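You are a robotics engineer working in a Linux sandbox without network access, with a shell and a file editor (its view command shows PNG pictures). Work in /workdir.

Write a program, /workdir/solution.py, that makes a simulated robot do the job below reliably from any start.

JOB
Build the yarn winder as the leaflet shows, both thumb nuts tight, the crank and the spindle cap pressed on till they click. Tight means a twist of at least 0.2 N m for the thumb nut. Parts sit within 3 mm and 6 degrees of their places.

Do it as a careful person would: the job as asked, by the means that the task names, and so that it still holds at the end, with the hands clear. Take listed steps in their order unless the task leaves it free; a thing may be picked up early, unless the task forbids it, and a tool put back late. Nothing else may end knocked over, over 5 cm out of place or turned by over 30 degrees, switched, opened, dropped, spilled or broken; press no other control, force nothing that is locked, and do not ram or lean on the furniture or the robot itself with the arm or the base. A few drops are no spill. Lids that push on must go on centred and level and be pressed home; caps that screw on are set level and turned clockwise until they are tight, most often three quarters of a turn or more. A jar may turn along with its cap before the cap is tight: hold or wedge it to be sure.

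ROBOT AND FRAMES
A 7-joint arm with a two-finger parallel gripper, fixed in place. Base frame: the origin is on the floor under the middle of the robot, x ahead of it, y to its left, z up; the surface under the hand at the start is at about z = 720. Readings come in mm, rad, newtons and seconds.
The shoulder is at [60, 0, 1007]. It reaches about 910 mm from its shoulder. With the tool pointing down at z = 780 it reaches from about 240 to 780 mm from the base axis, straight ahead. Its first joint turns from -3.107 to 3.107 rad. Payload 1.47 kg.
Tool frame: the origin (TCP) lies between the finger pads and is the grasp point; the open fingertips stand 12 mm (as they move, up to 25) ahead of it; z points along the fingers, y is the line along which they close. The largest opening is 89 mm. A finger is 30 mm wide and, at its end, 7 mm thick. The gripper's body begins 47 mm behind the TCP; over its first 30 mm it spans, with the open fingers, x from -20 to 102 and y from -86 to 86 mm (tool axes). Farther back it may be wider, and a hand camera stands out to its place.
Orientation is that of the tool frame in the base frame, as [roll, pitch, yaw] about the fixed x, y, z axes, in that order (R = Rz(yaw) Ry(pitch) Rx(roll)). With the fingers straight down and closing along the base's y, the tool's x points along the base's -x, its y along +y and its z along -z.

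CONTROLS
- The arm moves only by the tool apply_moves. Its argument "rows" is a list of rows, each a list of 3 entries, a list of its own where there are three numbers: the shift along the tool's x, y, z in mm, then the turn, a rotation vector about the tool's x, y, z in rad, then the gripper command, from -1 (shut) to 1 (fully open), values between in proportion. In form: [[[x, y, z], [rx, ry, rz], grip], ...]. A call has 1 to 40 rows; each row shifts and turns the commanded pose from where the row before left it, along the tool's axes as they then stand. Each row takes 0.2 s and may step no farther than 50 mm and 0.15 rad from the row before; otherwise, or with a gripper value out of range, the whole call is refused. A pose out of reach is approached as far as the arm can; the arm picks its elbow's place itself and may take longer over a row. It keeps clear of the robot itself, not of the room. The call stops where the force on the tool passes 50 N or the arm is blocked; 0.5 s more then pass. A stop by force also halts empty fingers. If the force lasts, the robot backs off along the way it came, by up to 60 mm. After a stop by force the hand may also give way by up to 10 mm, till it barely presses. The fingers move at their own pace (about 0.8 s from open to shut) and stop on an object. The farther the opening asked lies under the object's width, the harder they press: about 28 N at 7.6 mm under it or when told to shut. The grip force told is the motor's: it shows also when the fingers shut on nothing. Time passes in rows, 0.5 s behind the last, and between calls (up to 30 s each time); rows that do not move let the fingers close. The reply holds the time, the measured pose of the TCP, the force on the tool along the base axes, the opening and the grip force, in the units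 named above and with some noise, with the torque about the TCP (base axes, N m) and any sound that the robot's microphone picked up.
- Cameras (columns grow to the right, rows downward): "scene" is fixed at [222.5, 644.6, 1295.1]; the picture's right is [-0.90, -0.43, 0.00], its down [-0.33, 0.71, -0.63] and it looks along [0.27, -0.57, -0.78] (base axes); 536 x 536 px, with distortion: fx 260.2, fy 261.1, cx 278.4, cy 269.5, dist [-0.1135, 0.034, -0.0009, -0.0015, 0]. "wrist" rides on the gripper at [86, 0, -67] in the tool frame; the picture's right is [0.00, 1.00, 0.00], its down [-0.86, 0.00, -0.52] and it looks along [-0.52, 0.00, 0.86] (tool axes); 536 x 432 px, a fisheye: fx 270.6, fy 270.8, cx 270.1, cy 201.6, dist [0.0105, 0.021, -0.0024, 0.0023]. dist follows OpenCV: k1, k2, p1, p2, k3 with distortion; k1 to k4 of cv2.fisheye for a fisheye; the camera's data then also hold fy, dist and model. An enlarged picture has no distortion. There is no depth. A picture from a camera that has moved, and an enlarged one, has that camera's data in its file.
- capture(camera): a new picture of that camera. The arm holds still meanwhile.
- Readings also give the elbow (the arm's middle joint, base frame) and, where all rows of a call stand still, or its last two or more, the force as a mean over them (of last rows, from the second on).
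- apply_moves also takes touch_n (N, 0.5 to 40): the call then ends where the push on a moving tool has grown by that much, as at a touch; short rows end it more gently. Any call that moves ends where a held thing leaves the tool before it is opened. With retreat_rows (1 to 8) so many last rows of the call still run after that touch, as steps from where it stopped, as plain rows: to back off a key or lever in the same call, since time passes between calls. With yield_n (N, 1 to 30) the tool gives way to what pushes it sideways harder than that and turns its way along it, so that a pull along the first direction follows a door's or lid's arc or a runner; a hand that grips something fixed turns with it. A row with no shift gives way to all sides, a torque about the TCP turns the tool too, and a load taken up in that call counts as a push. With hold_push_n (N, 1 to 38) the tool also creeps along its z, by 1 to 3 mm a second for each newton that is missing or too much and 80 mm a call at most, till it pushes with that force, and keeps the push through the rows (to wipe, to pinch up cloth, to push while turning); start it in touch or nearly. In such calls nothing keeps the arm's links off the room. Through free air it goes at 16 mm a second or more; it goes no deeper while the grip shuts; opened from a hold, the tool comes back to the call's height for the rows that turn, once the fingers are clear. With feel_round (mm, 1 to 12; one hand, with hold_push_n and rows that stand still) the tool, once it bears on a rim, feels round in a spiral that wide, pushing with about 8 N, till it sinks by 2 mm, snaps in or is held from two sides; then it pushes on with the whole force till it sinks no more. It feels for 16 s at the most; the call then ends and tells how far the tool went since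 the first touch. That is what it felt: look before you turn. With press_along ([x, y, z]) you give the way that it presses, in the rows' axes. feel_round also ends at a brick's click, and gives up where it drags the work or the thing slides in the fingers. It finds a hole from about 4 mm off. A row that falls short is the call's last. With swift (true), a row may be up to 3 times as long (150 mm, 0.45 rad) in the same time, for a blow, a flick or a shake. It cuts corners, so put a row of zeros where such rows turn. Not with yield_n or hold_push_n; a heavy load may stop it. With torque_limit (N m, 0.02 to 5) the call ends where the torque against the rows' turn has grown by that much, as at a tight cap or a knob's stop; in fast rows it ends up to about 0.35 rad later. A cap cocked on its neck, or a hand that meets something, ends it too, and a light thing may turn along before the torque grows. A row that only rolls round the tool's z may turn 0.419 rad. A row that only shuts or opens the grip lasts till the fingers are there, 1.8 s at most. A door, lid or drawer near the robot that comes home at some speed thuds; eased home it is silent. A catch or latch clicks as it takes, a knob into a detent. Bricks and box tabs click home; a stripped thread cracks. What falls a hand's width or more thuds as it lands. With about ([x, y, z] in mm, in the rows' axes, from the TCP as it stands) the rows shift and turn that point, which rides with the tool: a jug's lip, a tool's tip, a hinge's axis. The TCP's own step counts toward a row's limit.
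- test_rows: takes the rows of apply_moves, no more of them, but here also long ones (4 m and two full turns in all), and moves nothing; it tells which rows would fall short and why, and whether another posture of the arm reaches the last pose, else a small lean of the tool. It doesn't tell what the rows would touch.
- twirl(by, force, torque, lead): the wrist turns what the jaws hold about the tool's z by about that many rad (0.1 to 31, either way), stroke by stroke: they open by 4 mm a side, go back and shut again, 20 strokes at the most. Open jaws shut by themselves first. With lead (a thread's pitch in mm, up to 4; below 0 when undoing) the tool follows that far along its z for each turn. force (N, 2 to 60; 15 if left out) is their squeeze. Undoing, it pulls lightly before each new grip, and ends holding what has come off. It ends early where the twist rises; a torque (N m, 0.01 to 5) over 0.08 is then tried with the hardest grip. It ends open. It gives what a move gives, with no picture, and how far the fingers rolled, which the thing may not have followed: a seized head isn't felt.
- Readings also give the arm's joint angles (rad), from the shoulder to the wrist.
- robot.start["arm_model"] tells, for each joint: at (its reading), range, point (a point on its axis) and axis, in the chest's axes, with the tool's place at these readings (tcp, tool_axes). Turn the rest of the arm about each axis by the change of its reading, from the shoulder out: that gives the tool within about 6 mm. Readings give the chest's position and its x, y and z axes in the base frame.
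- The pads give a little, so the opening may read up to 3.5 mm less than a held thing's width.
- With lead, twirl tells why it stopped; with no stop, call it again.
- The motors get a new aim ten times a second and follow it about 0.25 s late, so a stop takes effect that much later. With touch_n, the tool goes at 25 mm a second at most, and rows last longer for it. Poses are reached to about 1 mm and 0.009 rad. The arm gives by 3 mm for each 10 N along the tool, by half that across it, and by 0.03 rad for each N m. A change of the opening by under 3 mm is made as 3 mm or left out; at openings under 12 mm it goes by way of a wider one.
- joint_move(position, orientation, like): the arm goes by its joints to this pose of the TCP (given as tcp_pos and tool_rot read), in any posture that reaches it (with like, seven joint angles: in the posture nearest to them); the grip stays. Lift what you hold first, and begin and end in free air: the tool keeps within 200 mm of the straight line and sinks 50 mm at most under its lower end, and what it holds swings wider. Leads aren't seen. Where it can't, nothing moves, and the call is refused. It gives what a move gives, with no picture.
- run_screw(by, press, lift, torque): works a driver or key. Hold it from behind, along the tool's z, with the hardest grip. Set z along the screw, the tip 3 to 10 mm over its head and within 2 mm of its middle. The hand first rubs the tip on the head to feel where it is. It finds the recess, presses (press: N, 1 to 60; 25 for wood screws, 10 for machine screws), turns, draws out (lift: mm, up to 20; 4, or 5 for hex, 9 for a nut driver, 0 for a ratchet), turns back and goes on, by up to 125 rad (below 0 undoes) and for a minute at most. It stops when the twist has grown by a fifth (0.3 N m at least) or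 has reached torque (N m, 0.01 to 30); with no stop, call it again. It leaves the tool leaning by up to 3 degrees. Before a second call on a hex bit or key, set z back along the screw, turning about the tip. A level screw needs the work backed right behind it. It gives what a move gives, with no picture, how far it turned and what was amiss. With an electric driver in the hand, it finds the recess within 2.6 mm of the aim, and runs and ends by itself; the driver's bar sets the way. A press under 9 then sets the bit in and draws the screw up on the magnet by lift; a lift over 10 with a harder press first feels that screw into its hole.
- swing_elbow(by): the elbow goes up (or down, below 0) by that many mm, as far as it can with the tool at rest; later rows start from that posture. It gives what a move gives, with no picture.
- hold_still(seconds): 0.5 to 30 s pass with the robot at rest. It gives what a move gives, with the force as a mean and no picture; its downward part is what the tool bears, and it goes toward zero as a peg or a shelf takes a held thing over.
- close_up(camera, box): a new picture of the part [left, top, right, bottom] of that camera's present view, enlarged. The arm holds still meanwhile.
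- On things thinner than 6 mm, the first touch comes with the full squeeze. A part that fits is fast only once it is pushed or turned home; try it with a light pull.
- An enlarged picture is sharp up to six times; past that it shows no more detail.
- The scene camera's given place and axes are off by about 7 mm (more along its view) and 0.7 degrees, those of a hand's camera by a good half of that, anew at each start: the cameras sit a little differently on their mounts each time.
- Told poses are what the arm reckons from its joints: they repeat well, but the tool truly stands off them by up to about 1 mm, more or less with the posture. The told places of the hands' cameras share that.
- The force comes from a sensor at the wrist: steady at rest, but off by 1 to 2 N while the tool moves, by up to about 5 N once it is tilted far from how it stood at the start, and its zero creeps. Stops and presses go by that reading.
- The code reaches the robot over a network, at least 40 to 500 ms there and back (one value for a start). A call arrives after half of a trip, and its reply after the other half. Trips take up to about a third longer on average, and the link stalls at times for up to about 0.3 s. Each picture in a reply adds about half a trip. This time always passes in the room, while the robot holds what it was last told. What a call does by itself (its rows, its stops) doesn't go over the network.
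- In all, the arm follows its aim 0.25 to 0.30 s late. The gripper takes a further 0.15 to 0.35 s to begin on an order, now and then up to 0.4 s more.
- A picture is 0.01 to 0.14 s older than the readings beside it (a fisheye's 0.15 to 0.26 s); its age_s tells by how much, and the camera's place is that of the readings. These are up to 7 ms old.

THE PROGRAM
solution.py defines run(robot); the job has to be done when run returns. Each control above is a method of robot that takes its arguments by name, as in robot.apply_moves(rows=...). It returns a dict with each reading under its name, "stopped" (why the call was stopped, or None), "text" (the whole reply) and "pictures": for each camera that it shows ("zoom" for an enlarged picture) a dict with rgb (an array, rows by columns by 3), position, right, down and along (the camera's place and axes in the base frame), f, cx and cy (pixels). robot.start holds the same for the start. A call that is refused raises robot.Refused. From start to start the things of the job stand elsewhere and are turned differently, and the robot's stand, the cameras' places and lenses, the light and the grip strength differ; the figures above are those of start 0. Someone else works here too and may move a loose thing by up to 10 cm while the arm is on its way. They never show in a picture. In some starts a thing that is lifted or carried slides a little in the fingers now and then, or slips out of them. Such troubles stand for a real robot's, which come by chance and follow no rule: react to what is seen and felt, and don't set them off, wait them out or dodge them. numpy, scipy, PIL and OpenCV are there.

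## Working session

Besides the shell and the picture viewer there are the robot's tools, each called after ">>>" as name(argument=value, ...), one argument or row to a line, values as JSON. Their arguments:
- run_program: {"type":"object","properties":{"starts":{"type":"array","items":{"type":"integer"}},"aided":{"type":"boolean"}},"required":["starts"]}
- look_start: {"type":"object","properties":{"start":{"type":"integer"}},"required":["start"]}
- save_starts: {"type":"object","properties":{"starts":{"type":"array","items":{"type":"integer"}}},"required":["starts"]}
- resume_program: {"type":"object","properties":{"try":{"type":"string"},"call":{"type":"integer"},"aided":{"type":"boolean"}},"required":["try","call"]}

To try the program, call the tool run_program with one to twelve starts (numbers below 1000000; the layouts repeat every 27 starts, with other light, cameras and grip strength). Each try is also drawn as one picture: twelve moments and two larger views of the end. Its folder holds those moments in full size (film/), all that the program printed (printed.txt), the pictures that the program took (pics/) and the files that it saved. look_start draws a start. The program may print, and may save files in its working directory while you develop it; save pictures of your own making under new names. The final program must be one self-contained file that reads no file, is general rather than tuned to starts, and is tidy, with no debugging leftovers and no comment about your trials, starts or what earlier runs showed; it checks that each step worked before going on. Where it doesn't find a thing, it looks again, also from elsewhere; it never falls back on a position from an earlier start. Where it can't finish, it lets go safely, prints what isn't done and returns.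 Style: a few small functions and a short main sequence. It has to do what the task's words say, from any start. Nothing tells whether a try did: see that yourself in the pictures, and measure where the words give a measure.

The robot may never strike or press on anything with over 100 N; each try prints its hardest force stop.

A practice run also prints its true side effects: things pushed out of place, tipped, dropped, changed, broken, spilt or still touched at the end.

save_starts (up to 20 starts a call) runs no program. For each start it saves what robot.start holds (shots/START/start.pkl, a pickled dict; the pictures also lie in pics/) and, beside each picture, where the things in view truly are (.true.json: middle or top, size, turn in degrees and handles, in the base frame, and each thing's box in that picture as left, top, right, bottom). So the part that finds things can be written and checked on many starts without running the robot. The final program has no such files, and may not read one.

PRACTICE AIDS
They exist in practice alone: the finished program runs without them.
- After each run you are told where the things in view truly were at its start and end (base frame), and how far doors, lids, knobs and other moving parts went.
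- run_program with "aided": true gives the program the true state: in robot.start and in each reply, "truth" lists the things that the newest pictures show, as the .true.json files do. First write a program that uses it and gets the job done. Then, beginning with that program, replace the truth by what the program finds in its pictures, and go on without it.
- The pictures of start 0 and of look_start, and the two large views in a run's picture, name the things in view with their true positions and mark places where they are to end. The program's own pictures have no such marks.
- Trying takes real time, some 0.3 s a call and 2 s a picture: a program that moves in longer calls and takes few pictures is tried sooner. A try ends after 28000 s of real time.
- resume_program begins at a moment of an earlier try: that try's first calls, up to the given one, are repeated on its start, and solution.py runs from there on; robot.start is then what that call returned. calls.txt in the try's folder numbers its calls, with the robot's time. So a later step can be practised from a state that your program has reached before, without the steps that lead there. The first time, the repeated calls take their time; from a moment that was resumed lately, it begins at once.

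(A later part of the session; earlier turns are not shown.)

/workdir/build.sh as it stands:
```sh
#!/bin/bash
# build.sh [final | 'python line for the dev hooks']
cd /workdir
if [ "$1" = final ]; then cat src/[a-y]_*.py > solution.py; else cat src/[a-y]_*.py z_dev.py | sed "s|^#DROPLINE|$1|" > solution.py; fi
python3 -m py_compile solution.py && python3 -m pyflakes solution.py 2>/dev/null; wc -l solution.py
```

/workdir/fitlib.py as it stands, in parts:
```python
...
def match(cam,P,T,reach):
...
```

>>> run_program(
  starts=[3012,3013,3014,3015,3016,3017,3018,3019,3020,3021,3022,3023],
)

```text
start 3012: the program ran to its end; ended at 1564 s after 822 calls; force stops 0; side effects: none; picture: runs/050_start3012/film.png
truly, at the start (base frame, mm): red gear middle [314.0, 315.0, 747.0], turned 38.0 degrees; blue gear middle [547.0, 470.0, 735.0], turned 54.0 degrees; spindle gear middle [611.0, -12.0, 796.0], turned -118.0 degrees; gear bridge middle [505.0, 207.0, 734.0], turned -47.0 degrees; cone platter middle [809.0, 208.0, 729.0], turned 77.0 degrees; winding cone middle [650.0, 376.0, 761.0], turned 37.0 degrees; tall yarn guide middle [725.0, 78.0, 794.0], turned 36.0 degrees; short yarn guide middle [677.0, 42.0, 772.0], turned 36.0 degrees; thumb nut middle [516.0, 89.0, 727.0], turned 161.0 degrees; thumb nut middle [240.0, 430.0, 727.0], turned 122.0 degrees; winder crank middle [664.0, 220.0, 730.0], turned -145.0 degrees; spindle cap middle [713.0, 346.0, 729.0], turned -6.0 degrees; bridge rest middle [505.0, 207.0, 725.0], turned -47.0 degrees; guide block middle [701.0, 60.0, 732.0], turned -54.0 degrees
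truly, at the end (base frame, mm): red gear middle [478.0, 393.0, 772.0], turned 70.0 degrees; blue gear middle [524.0, 345.0, 760.0], turned 0.0 degrees; gear bridge middle [513.0, 357.0, 762.0], turned -45.0 degrees; cone platter middle [554.0, 316.0, 797.0], turned 76.0 degrees; winding cone middle [554.0, 315.0, 847.0], turned 36.0 degrees; tall yarn guide middle [646.0, 267.0, 792.0], turned -43.0 degrees; short yarn guide middle [603.0, 224.0, 770.0], turned -44.0 degrees; thumb nut middle [590.0, 279.0, 773.0], turned -134.0 degrees; thumb nut middle [435.0, 435.0, 773.0], turned 96.0 degrees; winder crank middle [461.0, 377.0, 808.0], turned -46.0 degrees; spindle cap middle [554.0, 315.0, 898.0], turned 22.0 degrees; leaflet middle [704.0, 555.0, 853.0], turned -43.0 degrees; bridge rest middle [505.0, 207.0, 725.0], turned -47.0 degrees
left thumb nut: tight at 0.30 N m
right thumb nut: tight at 0.35 N m
The yarn winder is built.

start 3013: the program ran to its end; ended at 1824 s after 863 calls; force stops 0; side effects: none; picture: runs/050_start3013/film.png
truly, at the start (base frame, mm): red gear middle [217.0, 394.0, 747.0], turned 73.0 degrees; blue gear middle [313.0, 490.0, 735.0], turned -49.0 degrees; spindle gear middle [709.0, 106.0, 796.0], turned 170.0 degrees; gear bridge middle [467.0, 221.0, 734.0], turned -53.0 degrees; cone platter middle [753.0, 223.0, 729.0], turned -110.0 degrees; winding cone middle [659.0, 178.0, 761.0], turned -55.0 degrees; tall yarn guide middle [655.0, 13.0, 794.0], turned 11.0 degrees; short yarn guide middle [596.0, 2.0, 772.0], turned 11.0 degrees; thumb nut middle [554.0, 440.0, 727.0], turned -61.0 degrees; thumb nut middle [460.0, 581.0, 727.0], turned -26.0 degrees; winder crank middle [339.0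, 350.0, 730.0], turned 111.0 degrees; spindle cap middle [340.0, 210.0, 729.0], turned -46.0 degrees; bridge rest middle [467.0, 221.0, 725.0], turned -53.0 degrees; guide block middle [625.0, 8.0, 732.0], turned -79.0 degrees
truly, at the end (base frame, mm): red gear middle [477.0, 392.0, 772.0], turned 66.0 degrees; blue gear middle [524.0, 345.0, 760.0], turned -61.0 degrees; gear bridge middle [512.0, 358.0, 762.0], turned -45.0 degrees; cone platter middle [554.0, 316.0, 797.0], turned 23.0 degrees; winding cone middle [555.0, 315.0, 847.0], turned -44.0 degrees; tall yarn guide middle [646.0, 267.0, 792.0], turned -45.0 degrees; short yarn guide middle [603.0, 225.0, 770.0], turned 135.0 degrees; thumb nut middle [590.0, 280.0, 773.0], turned -33.0 degrees; thumb nut middle [435.0, 435.0, 773.0], turned -83.0 degrees; winder crank middle [461.0, 376.0, 808.0], turned -45.0 degrees; spindle cap middle [554.0, 315.0, 898.0], turned -46.0 degrees; leaflet middle [704.0, 550.0, 853.0], turned -42.0 degrees; bridge rest middle [467.0, 221.0, 725.0], turned -53.0 degrees
left thumb nut: tight at 0.32 N m
right thumb nut: tight at 0.35 N m
The yarn winder is built.

start 3014: the program ran to its end; ended at 1995 s after 1012 calls; force stops 0; side effects: none; picture: runs/050_start3014/film.png
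truly, at the start (base frame, mm): red gear middle [185.0, 543.0, 747.0], turned 139.0 degrees; blue gear middle [237.0, 627.0, 735.0], turned 125.0 degrees; spindle gear middle [698.0, 335.0, 796.0], turned 1.0 degrees; gear bridge middle [334.0, 328.0, 734.0], turned -51.0 degrees; cone platter middle [539.0, 247.0, 729.0], turned 48.0 degrees; winding cone middle [817.0, 354.0, 761.0], turned 19.0 degrees; tall yarn guide middle [586.0, 141.0, 794.0], turned 67.0 degrees; short yarn guide middle [563.0, 86.0, 772.0], turned 67.0 degrees; thumb nut middle [419.0, 383.0, 727.0], turned -22.0 degrees; thumb nut middle [491.0, 186.0, 727.0], turned -40.0 degrees; winder crank middle [538.0, 538.0, 730.0], turned 88.0 degrees; spindle cap middle [744.0, 235.0, 729.0], turned -19.0 degrees; bridge rest middle [334.0, 328.0, 725.0], turned -51.0 degrees; guide block middle [575.0, 113.0, 732.0], turned -23.0 degrees
truly, at the end (base frame, mm): red gear middle [442.0, 499.0, 772.0], turned 122.0 degrees; blue gear middle [489.0, 452.0, 760.0], turned 112.0 degrees; gear bridge middle [478.0, 463.0, 762.0], turned -45.0 degrees; cone platter middle [519.0, 421.0, 797.0], turned -150.0 degrees; winding cone middle [518.0, 421.0, 847.0], turned -11.0 degrees; tall yarn guide middle [610.0, 373.0, 792.0], turned 135.0 degrees; short yarn guide middle [568.0, 330.0, 770.0], turned 135.0 degrees; thumb nut middle [399.0, 541.0, 773.0], turned -70.0 degrees; thumb nut middle [555.0, 386.0, 773.0], turned 56.0 degrees; winder crank middle [425.0, 483.0, 808.0], turned -45.0 degrees; spindle cap middle [519.0, 421.0, 898.0], turned 10.0 degrees; leaflet middle [626.0, 704.0, 853.0], turned -36.0 degrees; bridge rest middle [335.0, 328.0, 725.0], turned -51.0 degrees
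spindle gear: it does not go on
left thumb nut: it has moved
left thumb nut: tight at 0.30 N m
right thumb nut: it slipped from the fingers
right thumb nut: tight at 0.29 N m
The yarn winder is built.

start 3015: the program ran to its end; ended at 1697 s after 840 calls; force stops 0; side effects: none; picture: runs/050_start3015/film.png
truly, at the start (base frame, mm): red gear middle [232.0, 455.0, 747.0], turned 62.0 degrees; blue gear middle [413.0, 591.0, 735.0], turned -44.0 degrees; spindle gear middle [598.0, -42.0, 796.0], turned 62.0 degrees; gear bridge middle [424.0, 204.0, 734.0], turned -53.0 degrees; cone platter middle [656.0, 146.0, 729.0], turned -31.0 degrees; winding cone middle [740.0, 228.0, 761.0], turned -16.0 degrees; tall yarn guide middle [591.0, 64.0, 794.0], turned 50.0 degrees; short yarn guide middle [552.0, 18.0, 772.0], turned 50.0 degrees; thumb nut middle [566.0, 450.0, 727.0], turned 162.0 degrees; thumb nut middle [531.0, 205.0, 727.0], turned -20.0 degrees; winder crank middle [692.0, 52.0, 730.0], turned -148.0 degrees; spindle cap middle [376.0, 344.0, 729.0], turned 154.0 degrees; bridge rest middle [424.0, 204.0, 725.0], turned -53.0 degrees; guide block middle [572.0, 41.0, 732.0], turned -40.0 degrees
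truly, at the end (base frame, mm): red gear middle [477.0, 393.0, 772.0], turned 71.0 degrees; blue gear middle [524.0, 345.0, 760.0], turned -68.0 degrees; gear bridge middle [513.0, 357.0, 762.0], turned -45.0 degrees; cone platter middle [554.0, 315.0, 797.0], turned 14.0 degrees; winding cone middle [555.0, 316.0, 847.0], turned -2.0 degrees; tall yarn guide middle [646.0, 267.0, 792.0], turned 135.0 degrees; short yarn guide middle [603.0, 224.0, 770.0], turned 135.0 degrees; thumb nut middle [590.0, 280.0, 773.0], turned -1.0 degrees; thumb nut middle [435.0, 435.0, 773.0], turned -31.0 degrees; winder crank middle [461.0, 376.0, 808.0], turned -44.0 degrees; spindle cap middle [554.0, 315.0, 898.0], turned -162.0 degrees; leaflet middle [739.0, 486.0, 853.0], turned -40.0 degrees; bridge rest middle [424.0, 204.0, 725.0], turned -53.0 degrees
left thumb nut: tight at 0.28 N m
right thumb nut: tight at 0.31 N m
The yarn winder is built.

start 3016: the program ran to its end; ended at 1896 s after 960 calls; force stops 0; side effects: none; picture: runs/050_start3016/film.png
truly, at the start (base frame, mm): red gear middle [206.0, 524.0, 747.0], turned -15.0 degrees; blue gear middle [394.0, 633.0, 735.0], turned -132.0 degrees; spindle gear middle [491.0, 134.0, 796.0], turned -147.0 degrees; gear bridge middle [375.0, 312.0, 734.0], turned -44.0 degrees; cone platter middle [537.0, 214.0, 729.0], turned -45.0 degrees; winding cone middle [608.0, 52.0, 761.0], turned 33.0 degrees; tall yarn guide middle [691.0, 215.0, 794.0], turned 28.0 degrees; short yarn guide middle [639.0, 186.0, 772.0], turned 28.0 degrees; thumb nut middle [346.0, 247.0, 727.0], turned 87.0 degrees; thumb nut middle [344.0, 590.0, 727.0], turned 63.0 degrees; winder crank middle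 [332.0, 496.0, 730.0], turned 175.0 degrees; spindle cap middle [768.0, 133.0, 729.0], turned -153.0 degrees; guide block middle [665.0, 200.0, 732.0], turned -62.0 degrees; bridge rest middle [375.0, 312.0, 725.0], turned -44.0 degrees
truly, at the end (base frame, mm): red gear middle [477.0, 464.0, 772.0], turned -6.0 degrees; blue gear middle [524.0, 417.0, 760.0], turned -89.0 degrees; gear bridge middle [512.0, 429.0, 762.0], turned -45.0 degrees; cone platter middle [554.0, 386.0, 797.0], turned 117.0 degrees; winding cone middle [554.0, 387.0, 847.0], turned 60.0 degrees; tall yarn guide middle [646.0, 338.0, 792.0], turned 134.0 degrees; short yarn guide middle [603.0, 295.0, 770.0], turned 135.0 degrees; thumb nut middle [590.0, 350.0, 773.0], turned 122.0 degrees; thumb nut middle [435.0, 506.0, 773.0], turned 37.0 degrees; winder crank middle [460.0, 448.0, 808.0], turned -47.0 degrees; spindle cap middle [554.0, 386.0, 898.0], turned 147.0 degrees; leaflet middle [680.0, 634.0, 853.0], turned -50.0 degrees; bridge rest middle [375.0, 312.0, 725.0], turned -44.0 degrees; yellow braiding bobbin middle [273.0, 723.0, 738.0], turned -45.0 degrees
blue gear: it has moved
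left thumb nut: tight at 0.27 N m
right thumb nut: tight at 0.27 N m
The yarn winder is built.

start 3017: the program ran to its end; ended at 1851 s after 900 calls; force stops 0; side effects: none; picture: runs/050_start3017/film.png
truly, at the start (base frame, mm): red gear middle [233.0, 418.0, 747.0], turned 49.0 degrees; blue gear middle [407.0, 528.0, 735.0], turned 58.0 degrees; spindle gear middle [813.0, 116.0, 796.0], turned 127.0 degrees; gear bridge middle [415.0, 167.0, 734.0], turned -43.0 degrees; cone platter middle [580.0, 113.0, 729.0], turned -45.0 degrees; winding cone middle [714.0, 99.0, 761.0], turned -176.0 degrees; tall yarn guide middle [650.0, 6.0, 794.0], turned 18.0 degrees; short yarn guide middle [593.0, -13.0, 772.0], turned 18.0 degrees; thumb nut middle [675.0, 337.0, 727.0], turned -150.0 degrees; thumb nut middle [751.0, 218.0, 727.0], turned -122.0 degrees; winder crank middle [538.0, 190.0, 730.0], turned 0.0 degrees; spindle cap middle [791.0, 40.0, 729.0], turned -9.0 degrees; bridge rest middle [415.0, 167.0, 725.0], turned -43.0 degrees; green braiding bobbin middle [203.0, 511.0, 738.0], turned -45.0 degrees; red braiding bobbin middle [247.0, 573.0, 738.0], turned -45.0 degrees; yellow braiding bobbin middle [309.0, 617.0, 738.0], turned -45.0 degrees
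truly, at the end (base frame, mm): red gear middle [512.0, 357.0, 772.0], turned 86.0 degrees; blue gear middle [560.0, 310.0, 760.0], turned 43.0 degrees; spindle gear middle [590.0, 280.0, 821.0], turned 138.0 degrees; gear bridge middle [548.0, 322.0, 762.0], turned -45.0 degrees; cone platter middle [590.0, 280.0, 797.0], turned -104.0 degrees; winding cone middle [949.0, 241.0, 738.0], turned 66.0 degrees; tall yarn guide middle [650.0, 6.0, 794.0], turned 18.0 degrees; short yarn guide middle [593.0, -13.0, 772.0], turned 18.0 degrees; thumb nut middle [470.0, 400.0, 773.0], turned -34.0 degrees; winder crank middle [496.0, 341.0, 808.0], turned -45.0 degrees; spindle cap middle [791.0, 40.0, 729.0], turned -9.0 degrees; leaflet middle [749.0, 457.0, 853.0], turned -43.0 degrees; guide block middle [622.0, -3.0, 732.0], turned -72.0 degrees
red gear: it slipped from the fingers
left thumb nut: it slipped from the fingers
left thumb nut: tight at 0.31 N m
right thumb nut: tight at 0.28 N m
cone platter: it has moved
winding cone: it slipped from the fingers
winding cone: it slipped from the fingers
winding cone: there is no way to grasp it
winding cone: there is no way to grasp it
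winding cone: there is no way to grasp it
winding cone: there is no way to grasp it
Stopped: the winding cone could not be fitted. Not done: winding cone, spindle cap, tall yarn guide, short yarn guide.

start 3018: the program ran to its end; ended at 1592 s after 840 calls; force stops 0; side effects: none; picture: runs/050_start3018/film.png
truly, at the start (base frame, mm): red gear middle [170.0, 426.0, 747.0], turned -39.0 degrees; blue gear middle [525.0, 518.0, 735.0], turned 56.0 degrees; spindle gear middle [762.0, 255.0, 796.0], turned -78.0 degrees; gear bridge middle [364.0, 223.0, 734.0], turned -45.0 degrees; cone platter middle [559.0, 116.0, 729.0], turned -51.0 degrees; winding cone middle [669.0, 342.0, 761.0], turned -166.0 degrees; tall yarn guide middle [722.0, 106.0, 794.0], turned 19.0 degrees; short yarn guide middle [665.0, 87.0, 772.0], turned 19.0 degrees; thumb nut middle [337.0, 166.0, 727.0], turned 16.0 degrees; thumb nut middle [616.0, 395.0, 727.0], turned 8.0 degrees; winder crank middle [460.0, 242.0, 730.0], turned 161.0 degrees; spindle cap middle [385.0, 288.0, 729.0], turned -164.0 degrees; bridge rest middle [364.0, 223.0, 725.0], turned -45.0 degrees; guide block middle [694.0, 97.0, 732.0], turned -71.0 degrees
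truly, at the end (base frame, mm): red gear middle [477.0, 393.0, 772.0], turned -32.0 degrees; blue gear middle [524.0, 346.0, 760.0], turned 88.0 degrees; gear bridge middle [512.0, 358.0, 762.0], turned -45.0 degrees; cone platter middle [554.0, 315.0, 797.0], turned -167.0 degrees; winding cone middle [555.0, 316.0, 847.0], turned -166.0 degrees; tall yarn guide middle [646.0, 267.0, 792.0], turned -44.0 degrees; short yarn guide middle [603.0, 225.0, 770.0], turned 135.0 degrees; thumb nut middle [590.0, 280.0, 773.0], turned 58.0 degrees; thumb nut middle [435.0, 435.0, 773.0], turned -60.0 degrees; winder crank middle [461.0, 376.0, 808.0], turned -45.0 degrees; spindle cap middle [554.0, 315.0, 898.0], turned -149.0 degrees; leaflet middle [728.0, 540.0, 853.0], turned -43.0 degrees; bridge rest middle [365.0, 223.0, 725.0], turned -45.0 degrees
left thumb nut: tight at 0.31 N m
right thumb nut: tight at 0.31 N m
The yarn winder is built.

start 3019: the program ran to its end; ended at 1926 s after 863 calls; force stops 0; side effects: none; picture: runs/050_start3019/film.png
truly, at the start (base frame, mm): red gear middle [179.0, 470.0, 747.0], turned 131.0 degrees; blue gear middle [442.0, 636.0, 735.0], turned 59.0 degrees; spindle gear middle [800.0, 362.0, 796.0], turned -146.0 degrees; gear bridge middle [314.0, 328.0, 734.0], turned -49.0 degrees; cone platter middle [520.0, 284.0, 729.0], turned -139.0 degrees; winding cone middle [548.0, 543.0, 761.0], turned -125.0 degrees; tall yarn guide middle [565.0, 197.0, 794.0], turned 72.0 degrees; short yarn guide middle [546.0, 140.0, 772.0], turned 72.0 degrees; thumb nut middle [348.0, 582.0, 727.0], turned -132.0 degrees; thumb nut middle [230.0, 618.0, 727.0], turned -123.0 degrees; winder crank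 middle [650.0, 285.0, 730.0], turned 150.0 degrees; spindle cap middle [668.0, 188.0, 729.0], turned 86.0 degrees; blue braiding bobbin middle [70.0, 608.0, 738.0], turned -45.0 degrees; red braiding bobbin middle [17.0, 661.0, 738.0], turned -45.0 degrees; green braiding bobbin middle [132.0, 653.0, 738.0], turned -45.0 degrees; bridge rest middle [314.0, 328.0, 725.0], turned -49.0 degrees
truly, at the end (base frame, mm): red gear middle [442.0, 499.0, 772.0], turned 122.0 degrees; blue gear middle [489.0, 451.0, 760.0], turned 45.0 degrees; gear bridge middle [478.0, 464.0, 762.0], turned -45.0 degrees; cone platter middle [519.0, 422.0, 797.0], turned 164.0 degrees; winding cone middle [519.0, 422.0, 847.0], turned -122.0 degrees; tall yarn guide middle [610.0, 373.0, 792.0], turned 134.0 degrees; short yarn guide middle [568.0, 330.0, 770.0], turned 135.0 degrees; thumb nut middle [399.0, 541.0, 773.0], turned 156.0 degrees; thumb nut middle [555.0, 386.0, 773.0], turned -122.0 degrees; winder crank middle [425.0, 483.0, 808.0], turned -46.0 degrees; spindle cap middle [519.0, 421.0, 898.0], turned 117.0 degrees; leaflet middle [680.0, 632.0, 853.0], turned -50.0 degrees; bridge rest middle [314.0, 328.0, 725.0], turned -49.0 degrees; yellow braiding bobbin middle [238.0, 759.0, 738.0], turned -45.0 degrees; red braiding bobbin middle [176.0, 714.0, 738.0], turned -45.0 degrees
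left thumb nut: it has moved
left thumb nut: tight at 0.29 N m
right thumb nut: tight at 0.30 N m
The yarn winder is built.

start 3020: the program ran to its end; ended at 1573 s after 813 calls; force stops 0; side effects: none; picture: runs/050_start3020/film.png
truly, at the start (base frame, mm): red gear middle [414.0, 660.0, 747.0], turned -166.0 degrees; blue gear middle [234.0, 416.0, 735.0], turned -44.0 degrees; spindle gear middle [704.0, 379.0, 796.0], turned -9.0 degrees; gear bridge middle [401.0, 225.0, 734.0], turned -52.0 degrees; cone platter middle [523.0, 263.0, 729.0], turned -55.0 degrees; winding cone middle [712.0, 142.0, 761.0], turned -131.0 degrees; tall yarn guide middle [617.0, 161.0, 794.0], turned 25.0 degrees; short yarn guide middle [563.0, 136.0, 772.0], turned 25.0 degrees; thumb nut middle [607.0, 484.0, 727.0], turned 138.0 degrees; thumb nut middle [353.0, 443.0, 727.0], turned 69.0 degrees; winder crank middle [430.0, 330.0, 730.0], turned 18.0 degrees; spindle cap middle [647.0, 248.0, 729.0], turned 145.0 degrees; bridge rest middle [401.0, 225.0, 725.0], turned -52.0 degrees; guide block middle [590.0, 148.0, 732.0], turned -65.0 degrees
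truly, at the end (base frame, mm): red gear middle [477.0, 463.0, 772.0], turned -135.0 degrees; blue gear middle [524.0, 416.0, 760.0], turned -67.0 degrees; gear bridge middle [513.0, 429.0, 762.0], turned -45.0 degrees; cone platter middle [555.0, 386.0, 797.0], turned 94.0 degrees; winding cone middle [555.0, 386.0, 847.0], turned -102.0 degrees; tall yarn guide middle [646.0, 338.0, 792.0], turned 135.0 degrees; short yarn guide middle [603.0, 295.0, 770.0], turned 135.0 degrees; thumb nut middle [435.0, 506.0, 773.0], turned 127.0 degrees; thumb nut middle [590.0, 350.0, 773.0], turned 90.0 degrees; winder crank middle [461.0, 447.0, 808.0], turned -45.0 degrees; spindle cap middle [554.0, 386.0, 898.0], turned -140.0 degrees; leaflet middle [761.0, 582.0, 853.0], turned -38.0 degrees; bridge rest middle [402.0, 225.0, 725.0], turned -52.0 degrees
left thumb nut: tight at 0.31 N m
right thumb nut: tight at 0.33 N m
The yarn winder is built.

start 3021: the program ran to its end; ended at 1552 s after 825 calls; force stops 0; side effects: none; picture: runs/050_start3021/film.png
truly, at the start (base frame, mm): red gear middle [269.0, 463.0, 747.0], turned -53.0 degrees; blue gear middle [359.0, 518.0, 735.0], turned -49.0 degrees; spindle gear middle [663.0, 58.0, 796.0], turned -45.0 degrees; gear bridge middle [415.0, 196.0, 734.0], turned -45.0 degrees; cone platter middle [725.0, 164.0, 729.0], turned -111.0 degrees; winding cone middle [607.0, 466.0, 761.0], turned 30.0 degrees; tall yarn guide middle [610.0, 193.0, 794.0], turned 46.0 degrees; short yarn guide middle [569.0, 150.0, 772.0], turned 46.0 degrees; thumb nut middle [512.0, 216.0, 727.0], turned -47.0 degrees; thumb nut middle [421.0, 600.0, 727.0], turned 15.0 degrees; winder crank middle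 [488.0, 287.0, 730.0], turned 26.0 degrees; spindle cap middle [445.0, 323.0, 729.0], turned -74.0 degrees; blue braiding bobbin middle [141.0, 537.0, 738.0], turned -45.0 degrees; red braiding bobbin middle [88.0, 590.0, 738.0], turned -45.0 degrees; green braiding bobbin middle [203.0, 582.0, 738.0], turned -45.0 degrees; yellow braiding bobbin middle [150.0, 635.0, 738.0], turned -45.0 degrees
truly, at the end (base frame, mm): red gear middle [512.0, 428.0, 772.0], turned -70.0 degrees; blue gear middle [560.0, 381.0, 760.0], turned -67.0 degrees; gear bridge middle [548.0, 392.0, 762.0], turned -45.0 degrees; cone platter middle [590.0, 350.0, 797.0], turned -80.0 degrees; winding cone middle [590.0, 351.0, 847.0], turned 15.0 degrees; tall yarn guide middle [681.0, 302.0, 792.0], turned 135.0 degrees; short yarn guide middle [638.0, 260.0, 770.0], turned 134.0 degrees; thumb nut middle [626.0, 315.0, 773.0], turned 1.0 degrees; thumb nut middle [470.0, 470.0, 773.0], turned -29.0 degrees; winder crank middle [496.0, 411.0, 808.0], turned -45.0 degrees; spindle cap middle [590.0, 351.0, 898.0], turned -105.0 degrees; leaflet middle [750.0, 576.0, 853.0], turned -44.0 degrees; guide block middle [589.0, 171.0, 732.0], turned -44.0 degrees; bridge rest middle [415.0, 196.0, 725.0], turned -45.0 degrees
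left thumb nut: tight at 0.34 N m
right thumb nut: tight at 0.35 N m
spindle cap: it has moved
The yarn winder is built.

start 3022: the program ran to its end; ended at 1391 s after 744 calls; force stops 0; side effects: none; picture: runs/050_start3022/film.png
truly, at the start (base frame, mm): red gear middle [233.0, 500.0, 747.0], turned 45.0 degrees; blue gear middle [408.0, 566.0, 735.0], turned -106.0 degrees; spindle gear middle [731.0, 261.0, 796.0], turned -40.0 degrees; gear bridge middle [351.0, 242.0, 734.0], turned -48.0 degrees; cone platter middle [672.0, 79.0, 729.0], turned 26.0 degrees; winding cone middle [654.0, 331.0, 761.0], turned -132.0 degrees; tall yarn guide middle [620.0, 166.0, 794.0], turned 50.0 degrees; short yarn guide middle [581.0, 120.0, 772.0], turned 50.0 degrees; thumb nut middle [467.0, 134.0, 727.0], turned 122.0 degrees; thumb nut middle [364.0, 349.0, 727.0], turned 49.0 degrees; winder crank middle [461.0, 268.0, 730.0], turned 22.0 degrees; spindle cap middle [341.0, 166.0, 729.0], turned 13.0 degrees; bridge rest middle [351.0, 242.0, 725.0], turned -48.0 degrees; guide block middle [601.0, 143.0, 732.0], turned -40.0 degrees; leaflet middle [648.0, 591.0, 853.0], turned -56.0 degrees
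truly, at the end (base frame, mm): red gear middle [442.0, 428.0, 772.0], turned 19.0 degrees; blue gear middle [489.0, 381.0, 760.0], turned -113.0 degrees; spindle gear middle [519.0, 351.0, 821.0], turned -14.0 degrees; gear bridge middle [478.0, 393.0, 762.0], turned -45.0 degrees; cone platter middle [519.0, 351.0, 797.0], turned 104.0 degrees; winding cone middle [519.0, 351.0, 847.0], turned -117.0 degrees; tall yarn guide middle [610.0, 302.0, 792.0], turned 132.0 degrees; short yarn guide middle [568.0, 260.0, 770.0], turned 134.0 degrees; thumb nut middle [399.0, 470.0, 773.0], turned 142.0 degrees; winder crank middle [426.0, 412.0, 808.0], turned -46.0 degrees; spindle cap middle [519.0, 351.0, 898.0], turned 14.0 degrees; leaflet middle [648.0, 591.0, 853.0], turned -56.0 degrees; bridge rest middle [352.0, 243.0, 725.0], turned -48.0 degrees; yellow braiding bobbin middle [238.0, 688.0, 738.0], turned -45.0 degrees; red braiding bobbin middle [177.0, 644.0, 738.0], turned -45.0 degrees; green braiding bobbin middle [132.0, 582.0, 738.0], turned -45.0 degrees
left thumb nut: tight at 0.30 N m
right thumb nut: tight at 0.32 N m
The yarn winder is built.

start 3023: the program ran to its end; ended at 1720 s after 915 calls; force stops 0; side effects: none; picture: runs/050_start3023/film.png
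truly, at the start (base frame, mm): red gear middle [313.0, 587.0, 747.0], turned -79.0 degrees; blue gear middle [426.0, 636.0, 735.0], turned -116.0 degrees; spindle gear middle [860.0, 326.0, 796.0], turned -109.0 degrees; gear bridge middle [403.0, 342.0, 734.0], turned -42.0 degrees; cone platter middle [555.0, 216.0, 729.0], turned -37.0 degrees; winding cone middle [649.0, 54.0, 761.0], turned 172.0 degrees; tall yarn guide middle [673.0, 205.0, 794.0], turned 51.0 degrees; short yarn guide middle [634.0, 159.0, 772.0], turned 51.0 degrees; thumb nut middle [528.0, 310.0, 727.0], turned -154.0 degrees; thumb nut middle [316.0, 343.0, 727.0], turned 124.0 degrees; winder crank middle [453.0, 429.0, 730.0], turned 176.0 degrees; spindle cap middle [396.0, 483.0, 729.0], turned -13.0 degrees; bridge rest middle [403.0, 342.0, 725.0], turned -42.0 degrees; blue braiding bobbin middle [141.0, 608.0, 738.0], turned -45.0 degrees; green braiding bobbin middle [203.0, 653.0, 738.0], turned -45.0 degrees
truly, at the end (base frame, mm): red gear middle [512.0, 499.0, 773.0], turned -94.0 degrees; blue gear middle [560.0, 452.0, 760.0], turned -136.0 degrees; gear bridge middle [548.0, 464.0, 762.0], turned -45.0 degrees; cone platter middle [590.0, 421.0, 797.0], turned 128.0 degrees; winding cone middle [590.0, 421.0, 847.0], turned 83.0 degrees; tall yarn guide middle [681.0, 373.0, 792.0], turned 135.0 degrees; short yarn guide middle [639.0, 330.0, 770.0], turned 135.0 degrees; thumb nut middle [470.0, 541.0, 773.0], turned 101.0 degrees; winder crank middle [496.0, 482.0, 808.0], turned -45.0 degrees; spindle cap middle [590.0, 421.0, 898.0], turned -29.0 degrees; bridge rest middle [404.0, 343.0, 725.0], turned -43.0 degrees; leaflet middle [771.0, 615.0, 853.0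], turned -48.0 degrees; yellow braiding bobbin middle [309.0, 759.0, 738.0], turned -45.0 degrees; red braiding bobbin middle [247.0, 714.0, 738.0], turned -45.0 degrees; green braiding bobbin middle [203.0, 653.0, 738.0], turned -45.0 degrees
left thumb nut: tight at 0.30 N m
right thumb nut: it has moved
right thumb nut: tight at 0.30 N m
The yarn winder is built.
```

```bash
cd /workdir; awk '/PLAN winding cone/{f=1} f' runs/050_start3017/log.txt | grep -vE "^  fit[0-9]+ (best_fit|explain|<)" | sed -E "s/_follow2<//; s/\('q'.*//; s/ T \[[^]]*\]//" | cut -c1-210 | head -64
```

```text
PLAN winding cone ('2.2', 35, '(715.0 98.8 788.3 h15.0 l-0.0)', '(590.1 279.9 874.7 h30.1 l-0.0)')
  #793 take apply 1  t1501 (727.8 94.2 931.9 h-21.3 l13.9) F [-0.2, 0.6, -0.3] w 50.5   
  #794 travel apply 8  t1504 (715.1 99.1 862.3 h15.0 l-0.2) F [0.1, 0.5, -0.6] w 50.5   
  fit98 still_there winding cone [-0.26 -0.08  1.77 -0.    0.   -0.  ] sup 0.87 [714.72  98.76 720.01]
  #797 travel apply 3  t1506 (715.0 98.8 847.5 h14.9 l-0.1) F [0.2, 0.3, -0.3] w 50.5   
  #798 hover apply 1  t1507 (714.5 98.5 846.9 h14.9 l-0.2) F [-0.1, 0.5, -0.3] w 50.5   
  #799 reach_down apply 14 {'touch_n': 6} t1510 (714.8 98.9 787.0 h14.9 l-0.2) F [0.1, 0.4, -0.4] w 50.5   
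  fit99 still_there winding cone [-0.34 -0.41 38.71 -0.   -0.   -0.  ] sup 0.87 [714.38  98.36 720.05]
  #802 take apply 1  t1514 (715.0 98.8 788.3 h14.9 l-0.1) F [0.1, 0.4, 1.0] w 34.8   
  #803 travel apply 1  t1515 (715.2 99.0 809.1 h14.9 l-0.2) F [-0.3, 0.4, -0.9] w 34.8   
  #804 travel apply 10  t1516 (649.9 192.6 909.7 h22.8 l0.3) F [-0.4, 0.5, -0.4] w 0.0 stopped in row 6: the held thing left the tool; the commanded pose is now the measured one {'stopped in row 6': 'the held t
  #805 make_safe apply 1  t1517 (650.0 192.3 909.4 h22.8 l0.3) F [-0.4, 0.4, -0.3] w 8.1   
  #806 travel apply 2  t1519 (649.8 192.4 939.9 h22.8 l0.4) F [-0.3, 0.4, -0.4] w 8.1   
  #807 travel apply 4  t1520 (661.6 194.4 932.9 h18.2 l13.9) F [-0.1, 0.4, -0.3] w 8.1   
  #808 open_wide apply 1  t1521 (661.4 194.7 932.9 h18.2 l13.9) F [-0.2, 0.4, -0.4] w 8.1   
  #809 open_wide apply 1  t1523 (661.4 194.7 932.9 h18.2 l13.9) F [-0.2, 0.4, -0.4] w 88.8   
  #812 travel apply 4  t1527 (740.7 202.9 910.1 h16.7 l14.1) F [-0.4, 1.1, -0.3] w 88.8   
  #815 travel apply 14  t1531 (713.5 251.2 901.3 h106.7 l0.1) F [-0.2, 0.4, -0.4] w 88.8   
IDENT winding cone [707.78 164.28 743.31] [704.41 163.39 743.32] tilt 97 0.71
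AT winding cone inf skew 7.3 [222.38  -1.81  23.49] tilt 97
PLAN winding cone None
PLAN winding cone None
  #818 test every row is in reach
PLAN winding cone ('19.0', 46, '(713.0 174.6 756.1 h52.4 l3.0)', '(324.8 392.6 756.1 h60.0 l3.0)')
  #819 take apply 1  t1547 (713.7 250.7 901.4 h106.5 l0.2) F [-0.3, 0.5, -0.4] w 51.6   
  #820 travel apply 9  t1550 (710.8 171.8 832.2 h52.1 l3.2) F [0.0, 0.9, 0.0] w 51.6   
  fit102 still_there winding cone [-0.15 -0.01 -5.97  0.   -0.   -1.21] sup 0.77 [704.22 163.4  743.32]
  #823 travel apply 3  t1552 (712.7 174.8 811.4 h52.3 l2.9) F [-0.1, 0.5, -0.3] w 51.6   
  #824 hover apply 1  t1553 (712.8 174.6 811.8 h52.3 l3.0) F [0.0, 0.5, -0.3] w 51.6   
  #825 reach_down apply 13 {'touch_n': 6} t1557 (713.3 174.8 755.8 h52.3 l3.0) F [-0.1, 0.6, -0.6] w 51.6   
  fit103 still_there winding cone [  0.28   0.01 -11.49  -0.     0.     2.93] sup 0.78 [704.59 163.34 743.3 ]
  #828 take apply 1  t1560 (713.3 174.7 756.3 h52.3 l3.0) F [-0.1, 0.5, -0.4] w 46.7   
  #829 travel apply 1  t1561 (713.5 174.7 794.0 h52.3 l3.1) F [-0.1, 0.5, -0.4] w 9.7 stopped in row 1: the held thing left the tool; the commanded pose is now the measured one {'stopped in row 1': 'the held th
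  #830 make_safe apply 1  t1562 (713.4 174.7 794.0 h52.3 l3.1) F [0.0, 0.5, -0.7] w 18.1   
  #831 travel apply 2  t1564 (712.9 174.4 847.4 h52.2 l3.1) F [-0.4, 0.6, -0.5] w 18.1   
  #832 travel apply 2  t1564 (714.0 175.5 848.3 h52.3 l3.1) F [-0.1, 0.6, -0.5] w 18.1   
  #833 travel apply 5  t1566 (714.4 171.3 932.7 h44.6 l14.0) F [-0.2, 0.4, -0.7] w 18.1   
  #834 open_wide apply 1  t1567 (714.5 171.0 932.6 h44.6 l14.0) F [-0.1, 0.5, -0.7] w 18.1   
  #835 open_wide apply 1  t1569 (714.2 171.4 932.6 h44.1 l14.0) F [-0.3, 0.6, -0.4] w 88.3   
  #838 travel apply 3  t1573 (738.4 203.9 911.3 h46.0 l14.0) F [0.1, 0.5, -0.6] w 88.3   
  #841 travel apply 18  t1580 (743.9 145.1 902.7 h-73.7 l0.2) F [-0.3, 0.6, -0.5] w 88.3   
  #844 travel apply 5  t1613 (649.1 215.9 924.7 h-68.6 l14.0) F [0.0, 0.4, -0.4] w 88.3   
  #847 travel apply 14  t1619 (694.5 247.4 916.4 h21.2 l0.1) F [-0.4, 0.5, -0.6] w 88.3   
IDENT winding cone [704.59 163.34 743.3 ] [648.16 223.71 702.  ] tilt 21 0.19
  #850 travel apply 4  t1651 (663.9 265.0 931.9 h23.5 l13.8) F [-0.6, 0.5, -0.1] w 88.3   
  #853 travel apply 14  t1656 (674.2 210.8 923.4 h-66.3 l0.0) F [-0.2, 0.8, -0.6] w 88.3   
  #856 travel apply 4  t1689 (665.1 199.6 950.8 h-70.5 l13.8) F [-0.5, -0.2, -0.1] w 88.3   
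  #859 travel apply 14  t1694 (711.0 228.9 942.0 h19.5 l-0.1) F [0.0, 0.4, -0.7] w 88.3   
IDENT winding cone [652.77 219.37 765.31] [674.52 242.42 706.69] tilt 35 0.11
  #862 travel apply 12  t1728 (371.3 109.1 1099.4 h19.5 l0.0) F [-0.3, 0.6, -0.5] w 88.8   
  #863 untangle apply 1  t1729 (371.4 109.1 1099.4 h19.5 l-0.1) F [-0.2, 0.5, -0.3] w 88.3   
  #864 take_posture<untangle joint 0  t1731 (394.7 219.5 1100.1 h33.2 l0.1) F [-0.5, 0.4, -0.3] w 88.3   
  #865 anywhere apply 1  t1732 (394.1 220.3 1100.2 h33.2 l0.1) F [-0.6, 0.3, -0.1] w 88.3   
  #866 overview apply 4  t1734 (474.2 281.5 1048.7 h34.3 l27.9) F [-0.6, 0.6, -0.5] w 88.3   
  #869 overview apply 14  t1738 (450.3 394.7 1029.3 h132.1 l17.8) F [-0.1, 0.6, -0.4] w 88.8   
  #872 overview apply 26  t1746 (622.0 171.0 1027.7 h-69.9 l17.9) F [-0.7, 0.1, -0.3] w 88.3   
  #875 travel apply 15  t1752 (882.1 214.4 954.7 h14.6 l39.7) F [-0.1, 0.2, -1.1] w 88.3   
  #878 travel apply 5  t1755 (864.6 184.2 897.0 h44.7 l40.1) F [-0.8, 0.7, -0.5] w 88.3   
IDENT winding cone [923.23 255.7  743.31] [986.11 224.66 743.32] tilt 97 0.54
AT winding cone inf skew 5.8 [378.57 240.5   23.48] tilt 97
PLAN winding cone None
PLAN winding cone None
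PLAN winding cone None
PLAN winding cone None
```

```bash
cd /workdir; grep -E "^(PLAN|AT|GAP|HELD|IDENT) (spindle gear|blue gear)" runs/050_start3014/log.txt | cut -c1-150
```

```text
AT blue gear inf skew 1.1 [-285.05  -53.61    0.73] tilt 0
PLAN blue gear ('3.7', 18, '(237.4 627.2 758.0 h68.7 l-0.0)', '(488.7 452.0 782.3 h56.3 l-0.0)')
HELD blue gear [-0.31 -0.53 -0.3   0.11  1.41 -0.31]
GAP blue gear [0.05 0.38 0.81]
AT blue gear -0.2 skew 8.0 [16.69 -0.21 24.82] tilt 0
AT spindle gear inf skew -13.6 [247.7   65.78   0.74] tilt 0
PLAN spindle gear ('3.1', 10, '(697.7 334.7 838.8 h31.5 l10.0)', '(518.1 421.0 863.0 h49.4 l10.0)')
HELD spindle gear [-1.78 -0.1  15.13 -3.01 45.48 11.81]
GAP spindle gear [0.56 0.24 4.54]
GAP spindle gear [1.05 0.51 4.54]
HELD spindle gear [-0.2  -0.31  1.12 -3.8   6.62 17.2 ]
GAP spindle gear [ 0.35 -0.48  3.49]
GAP spindle gear [-0.29  0.4   3.38]
GAP spindle gear [1.25 1.02 3.19]
GAP spindle gear [-0.97 -0.93  3.28]
GAP spindle gear [1.92 1.69 3.2 ]
GAP spindle gear [-0.1  -1.27  3.29]
GAP spindle gear [4.26 1.46 6.19]
GAP spindle gear [-1.81 -0.25  3.29]
GAP spindle gear [-1.   -1.91  2.79]
GAP spindle gear [2.68 2.09 3.19]
GAP spindle gear [-2.65 -1.35  2.79]
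GAP spindle gear [4.13 1.96 5.8 ]
GAP spindle gear [-2.15 -0.2   2.69]
GAP spindle gear [3.19 0.36 2.89]
HELD spindle gear [  0.1   -0.3   -0.81   4.5  -13.59  28.34]
GAP spindle gear [-0.48  0.77  3.52]
GAP spindle gear [-1.51 -1.32  3.13]
GAP spindle gear [3.07 1.97 5.53]
GAP spindle gear [-1.94 -0.93  3.03]
HELD spindle gear [-0.48  0.42  5.43 -4.14 11.76 -3.47]
GAP spindle gear [ 0.93  0.23 -2.88]
AT spindle gear inf skew -10.7 [-210.49 -183.53    0.95] tilt 0
PLAN spindle gear ('2.3', 10, '(198.6 483.2 839.1 h64.4 l-0.3)', '(518.9 421.9 863.1 h49.4 l-0.0)')
HELD spindle gear [ 0.01 -0.12  0.01  0.73 -4.13  0.05]
GAP spindle gear [1.11 0.62 0.64]
AT spindle gear -0.7 skew 4.3 [58.96  0.08 24.25] tilt 0
```

```bash
cd /workdir; cat > tmp/t81.py <<'E'
import re,glob,collections
S=collections.defaultdict(list)
for f in sorted(glob.glob('runs/0[2-5]*/log.txt')):
    L=open(f).read().split('\n'); tilt=0
    for i,l in enumerate(L):
        if l.startswith('AT '): tilt=int(l.split()[-1])
        m=re.match(r"PLAN (.*?) \('([\d.]+)', ([\d.]+), '\(\S+ \S+ (\S+) h\S+ l(\S+)\)'",l)
        if not m: continue
        res='?'; took=False; n=0
        for k in L[i+1:i+60]:
            if k.startswith(('AT ','PLAN','IDENT')): break
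            if k.startswith('DROP'): res='D'; break
            if 'still_there' in k: n+=1
            if n==2 and '<take' in k: took=True; j=0
            elif took and k.startswith('  #'):
                j+=1
                if 'left the tool' in k: res='S%d'%min(j,3); break
            if k.startswith('GAP'): res='ok'; break
        if res not in '?D': S[(m[1].replace('left ','').replace('right ',''),float(m[3]),'up' if tilt<15 else 'lying' if tilt<115 else 'over')].append((res,f[5:-8],m[4],m[5]))
for k in sorted(S):
    c=collections.Counter(r[0] for r in S[k]); print(k,dict(c), [r[1:] for r in S[k] if r[0]=='S1' and k[2]!='up'] or '')
E
python3 tmp/t81.py | cut -c1-260
```

```text
('blue gear', 18.0, 'up') {'ok': 104, 'S2': 2} 
('blue gear', 53.0, 'over') {'ok': 6} 
('cone platter', 48.0, 'lying') {'ok': 3} 
('cone platter', 48.0, 'up') {'ok': 89, 'S2': 1, 'S1': 2} 
('cone platter', 80.0, 'over') {'ok': 4} 
('gear bridge', 34.0, 'up') {'ok': 101, 'S2': 3} 
('red gear', 18.0, 'lying') {'ok': 1} 
('red gear', 18.0, 'up') {'ok': 104, 'S2': 4} 
('short yarn guide', 5.0, 'up') {'ok': 85, 'S2': 1} 
('short yarn guide', 16.0, 'lying') {'ok': 2} 
('spindle cap', 18.0, 'lying') {'ok': 2} 
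('spindle cap', 22.0, 'lying') {'ok': 4} 
('spindle cap', 22.0, 'over') {'ok': 1} 
('spindle cap', 22.0, 'up') {'ok': 86} 
('spindle gear', 10.0, 'lying') {'ok': 4} 
('spindle gear', 10.0, 'up') {'ok': 97, 'S2': 1} 
('spindle gear', 41.0, 'lying') {'ok': 2} 
('tall yarn guide', 5.0, 'up') {'ok': 80, 'S2': 2} 
('tall yarn guide', 16.0, 'lying') {'ok': 14} 
('tall yarn guide', 20.0, 'lying') {'ok': 1} 
('thumb nut', 26.0, 'lying') {'ok': 13} 
('thumb nut', 26.0, 'over') {'ok': 23, 'S2': 3} 
('thumb nut', 26.0, 'up') {'ok': 232, 'S2': 20, 'S1': 3, 'S3': 4} 
('winder crank', 14.0, 'lying') {'ok': 58, 'S1': 1} [('026_start25', '749.6', '5.8')]
('winder crank', 16.0, 'lying') {'ok': 109} 
('winder crank', 16.0, 'up') {'ok': 2} 
('winder crank', 24.0, 'up') {'ok': 92, 'S2': 2, 'S1': 1} 
('winding cone', 35.0, 'lying') {'S1': 2, 'ok': 18} [('025_start21', '756.5', '-17.4'), ('035_start208', '757.9', '-27.0')]
('winding cone', 35.0, 'up') {'ok': 75, 'S1': 1, 'S2': 4} 
('winding cone', 40.0, 'lying') {'ok': 4} 
('winding cone', 46.0, 'lying') {'ok': 2, 'S1': 1} [('050_start3017', '756.1', '3.0')]
```

```bash
cd /workdir; ./build.sh final; md5sum solution.py; sed -n 1,32p solution.py; awk 'length>120' solution.py; grep -nE "open\(|pickle|truth|TODO|debug|trial|imwrite|start [0-9]" solution.py; python3 - <<'E'
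import ast,re
s=open('/workdir/solution.py').read(); t=ast.parse(s)
names=[n.name for n in ast.walk(t) if isinstance(n,(ast.FunctionDef,ast.ClassDef))]+[a.asname or a.name for n in t.body if isinstance(n,(ast.Import,ast.ImportFrom)) for a in n.names]+[x.id for n in t.body if isinstance(n,ast.Assign) for tg in n.targets for x in ast.walk(tg) if isinstance(x,ast.Name)]
print('unused:',[n for n in set(names) if len(re.findall(r'\b%s\b'%n,s))<2])
E
```

```text
1965 solution.py
ebb7b80e2ed36bf3ab250b1702b255f2  solution.py
"""Builds the yarn winder of the leaflet.

Lengths are in mm, angles in rad, forces in N; poses are 4 x 4 matrices.
"""
from contextlib import suppress
from dataclasses import dataclass
from functools import lru_cache
from itertools import islice, product

import cv2
import numpy as np
from scipy.spatial.transform import Rotation

TABLE = 720.0
SHOULDER = np.array([60.0, 0.0, 1007.0])
OPEN = 88.8
DEG = np.pi / 180
X, Y, Z = np.eye(3)
inv = np.linalg.inv
norm = np.linalg.norm


class Trouble(Exception):
    """A step did not go as planned."""


# ---------------------------------------------------------------- poses

def frame(place=(0, 0, 0), axes=np.eye(3)):
    pose = np.eye(4)
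    pose[:3, :3], pose[:3, 3] = axes, place
    return pose
unused: ['run']
```

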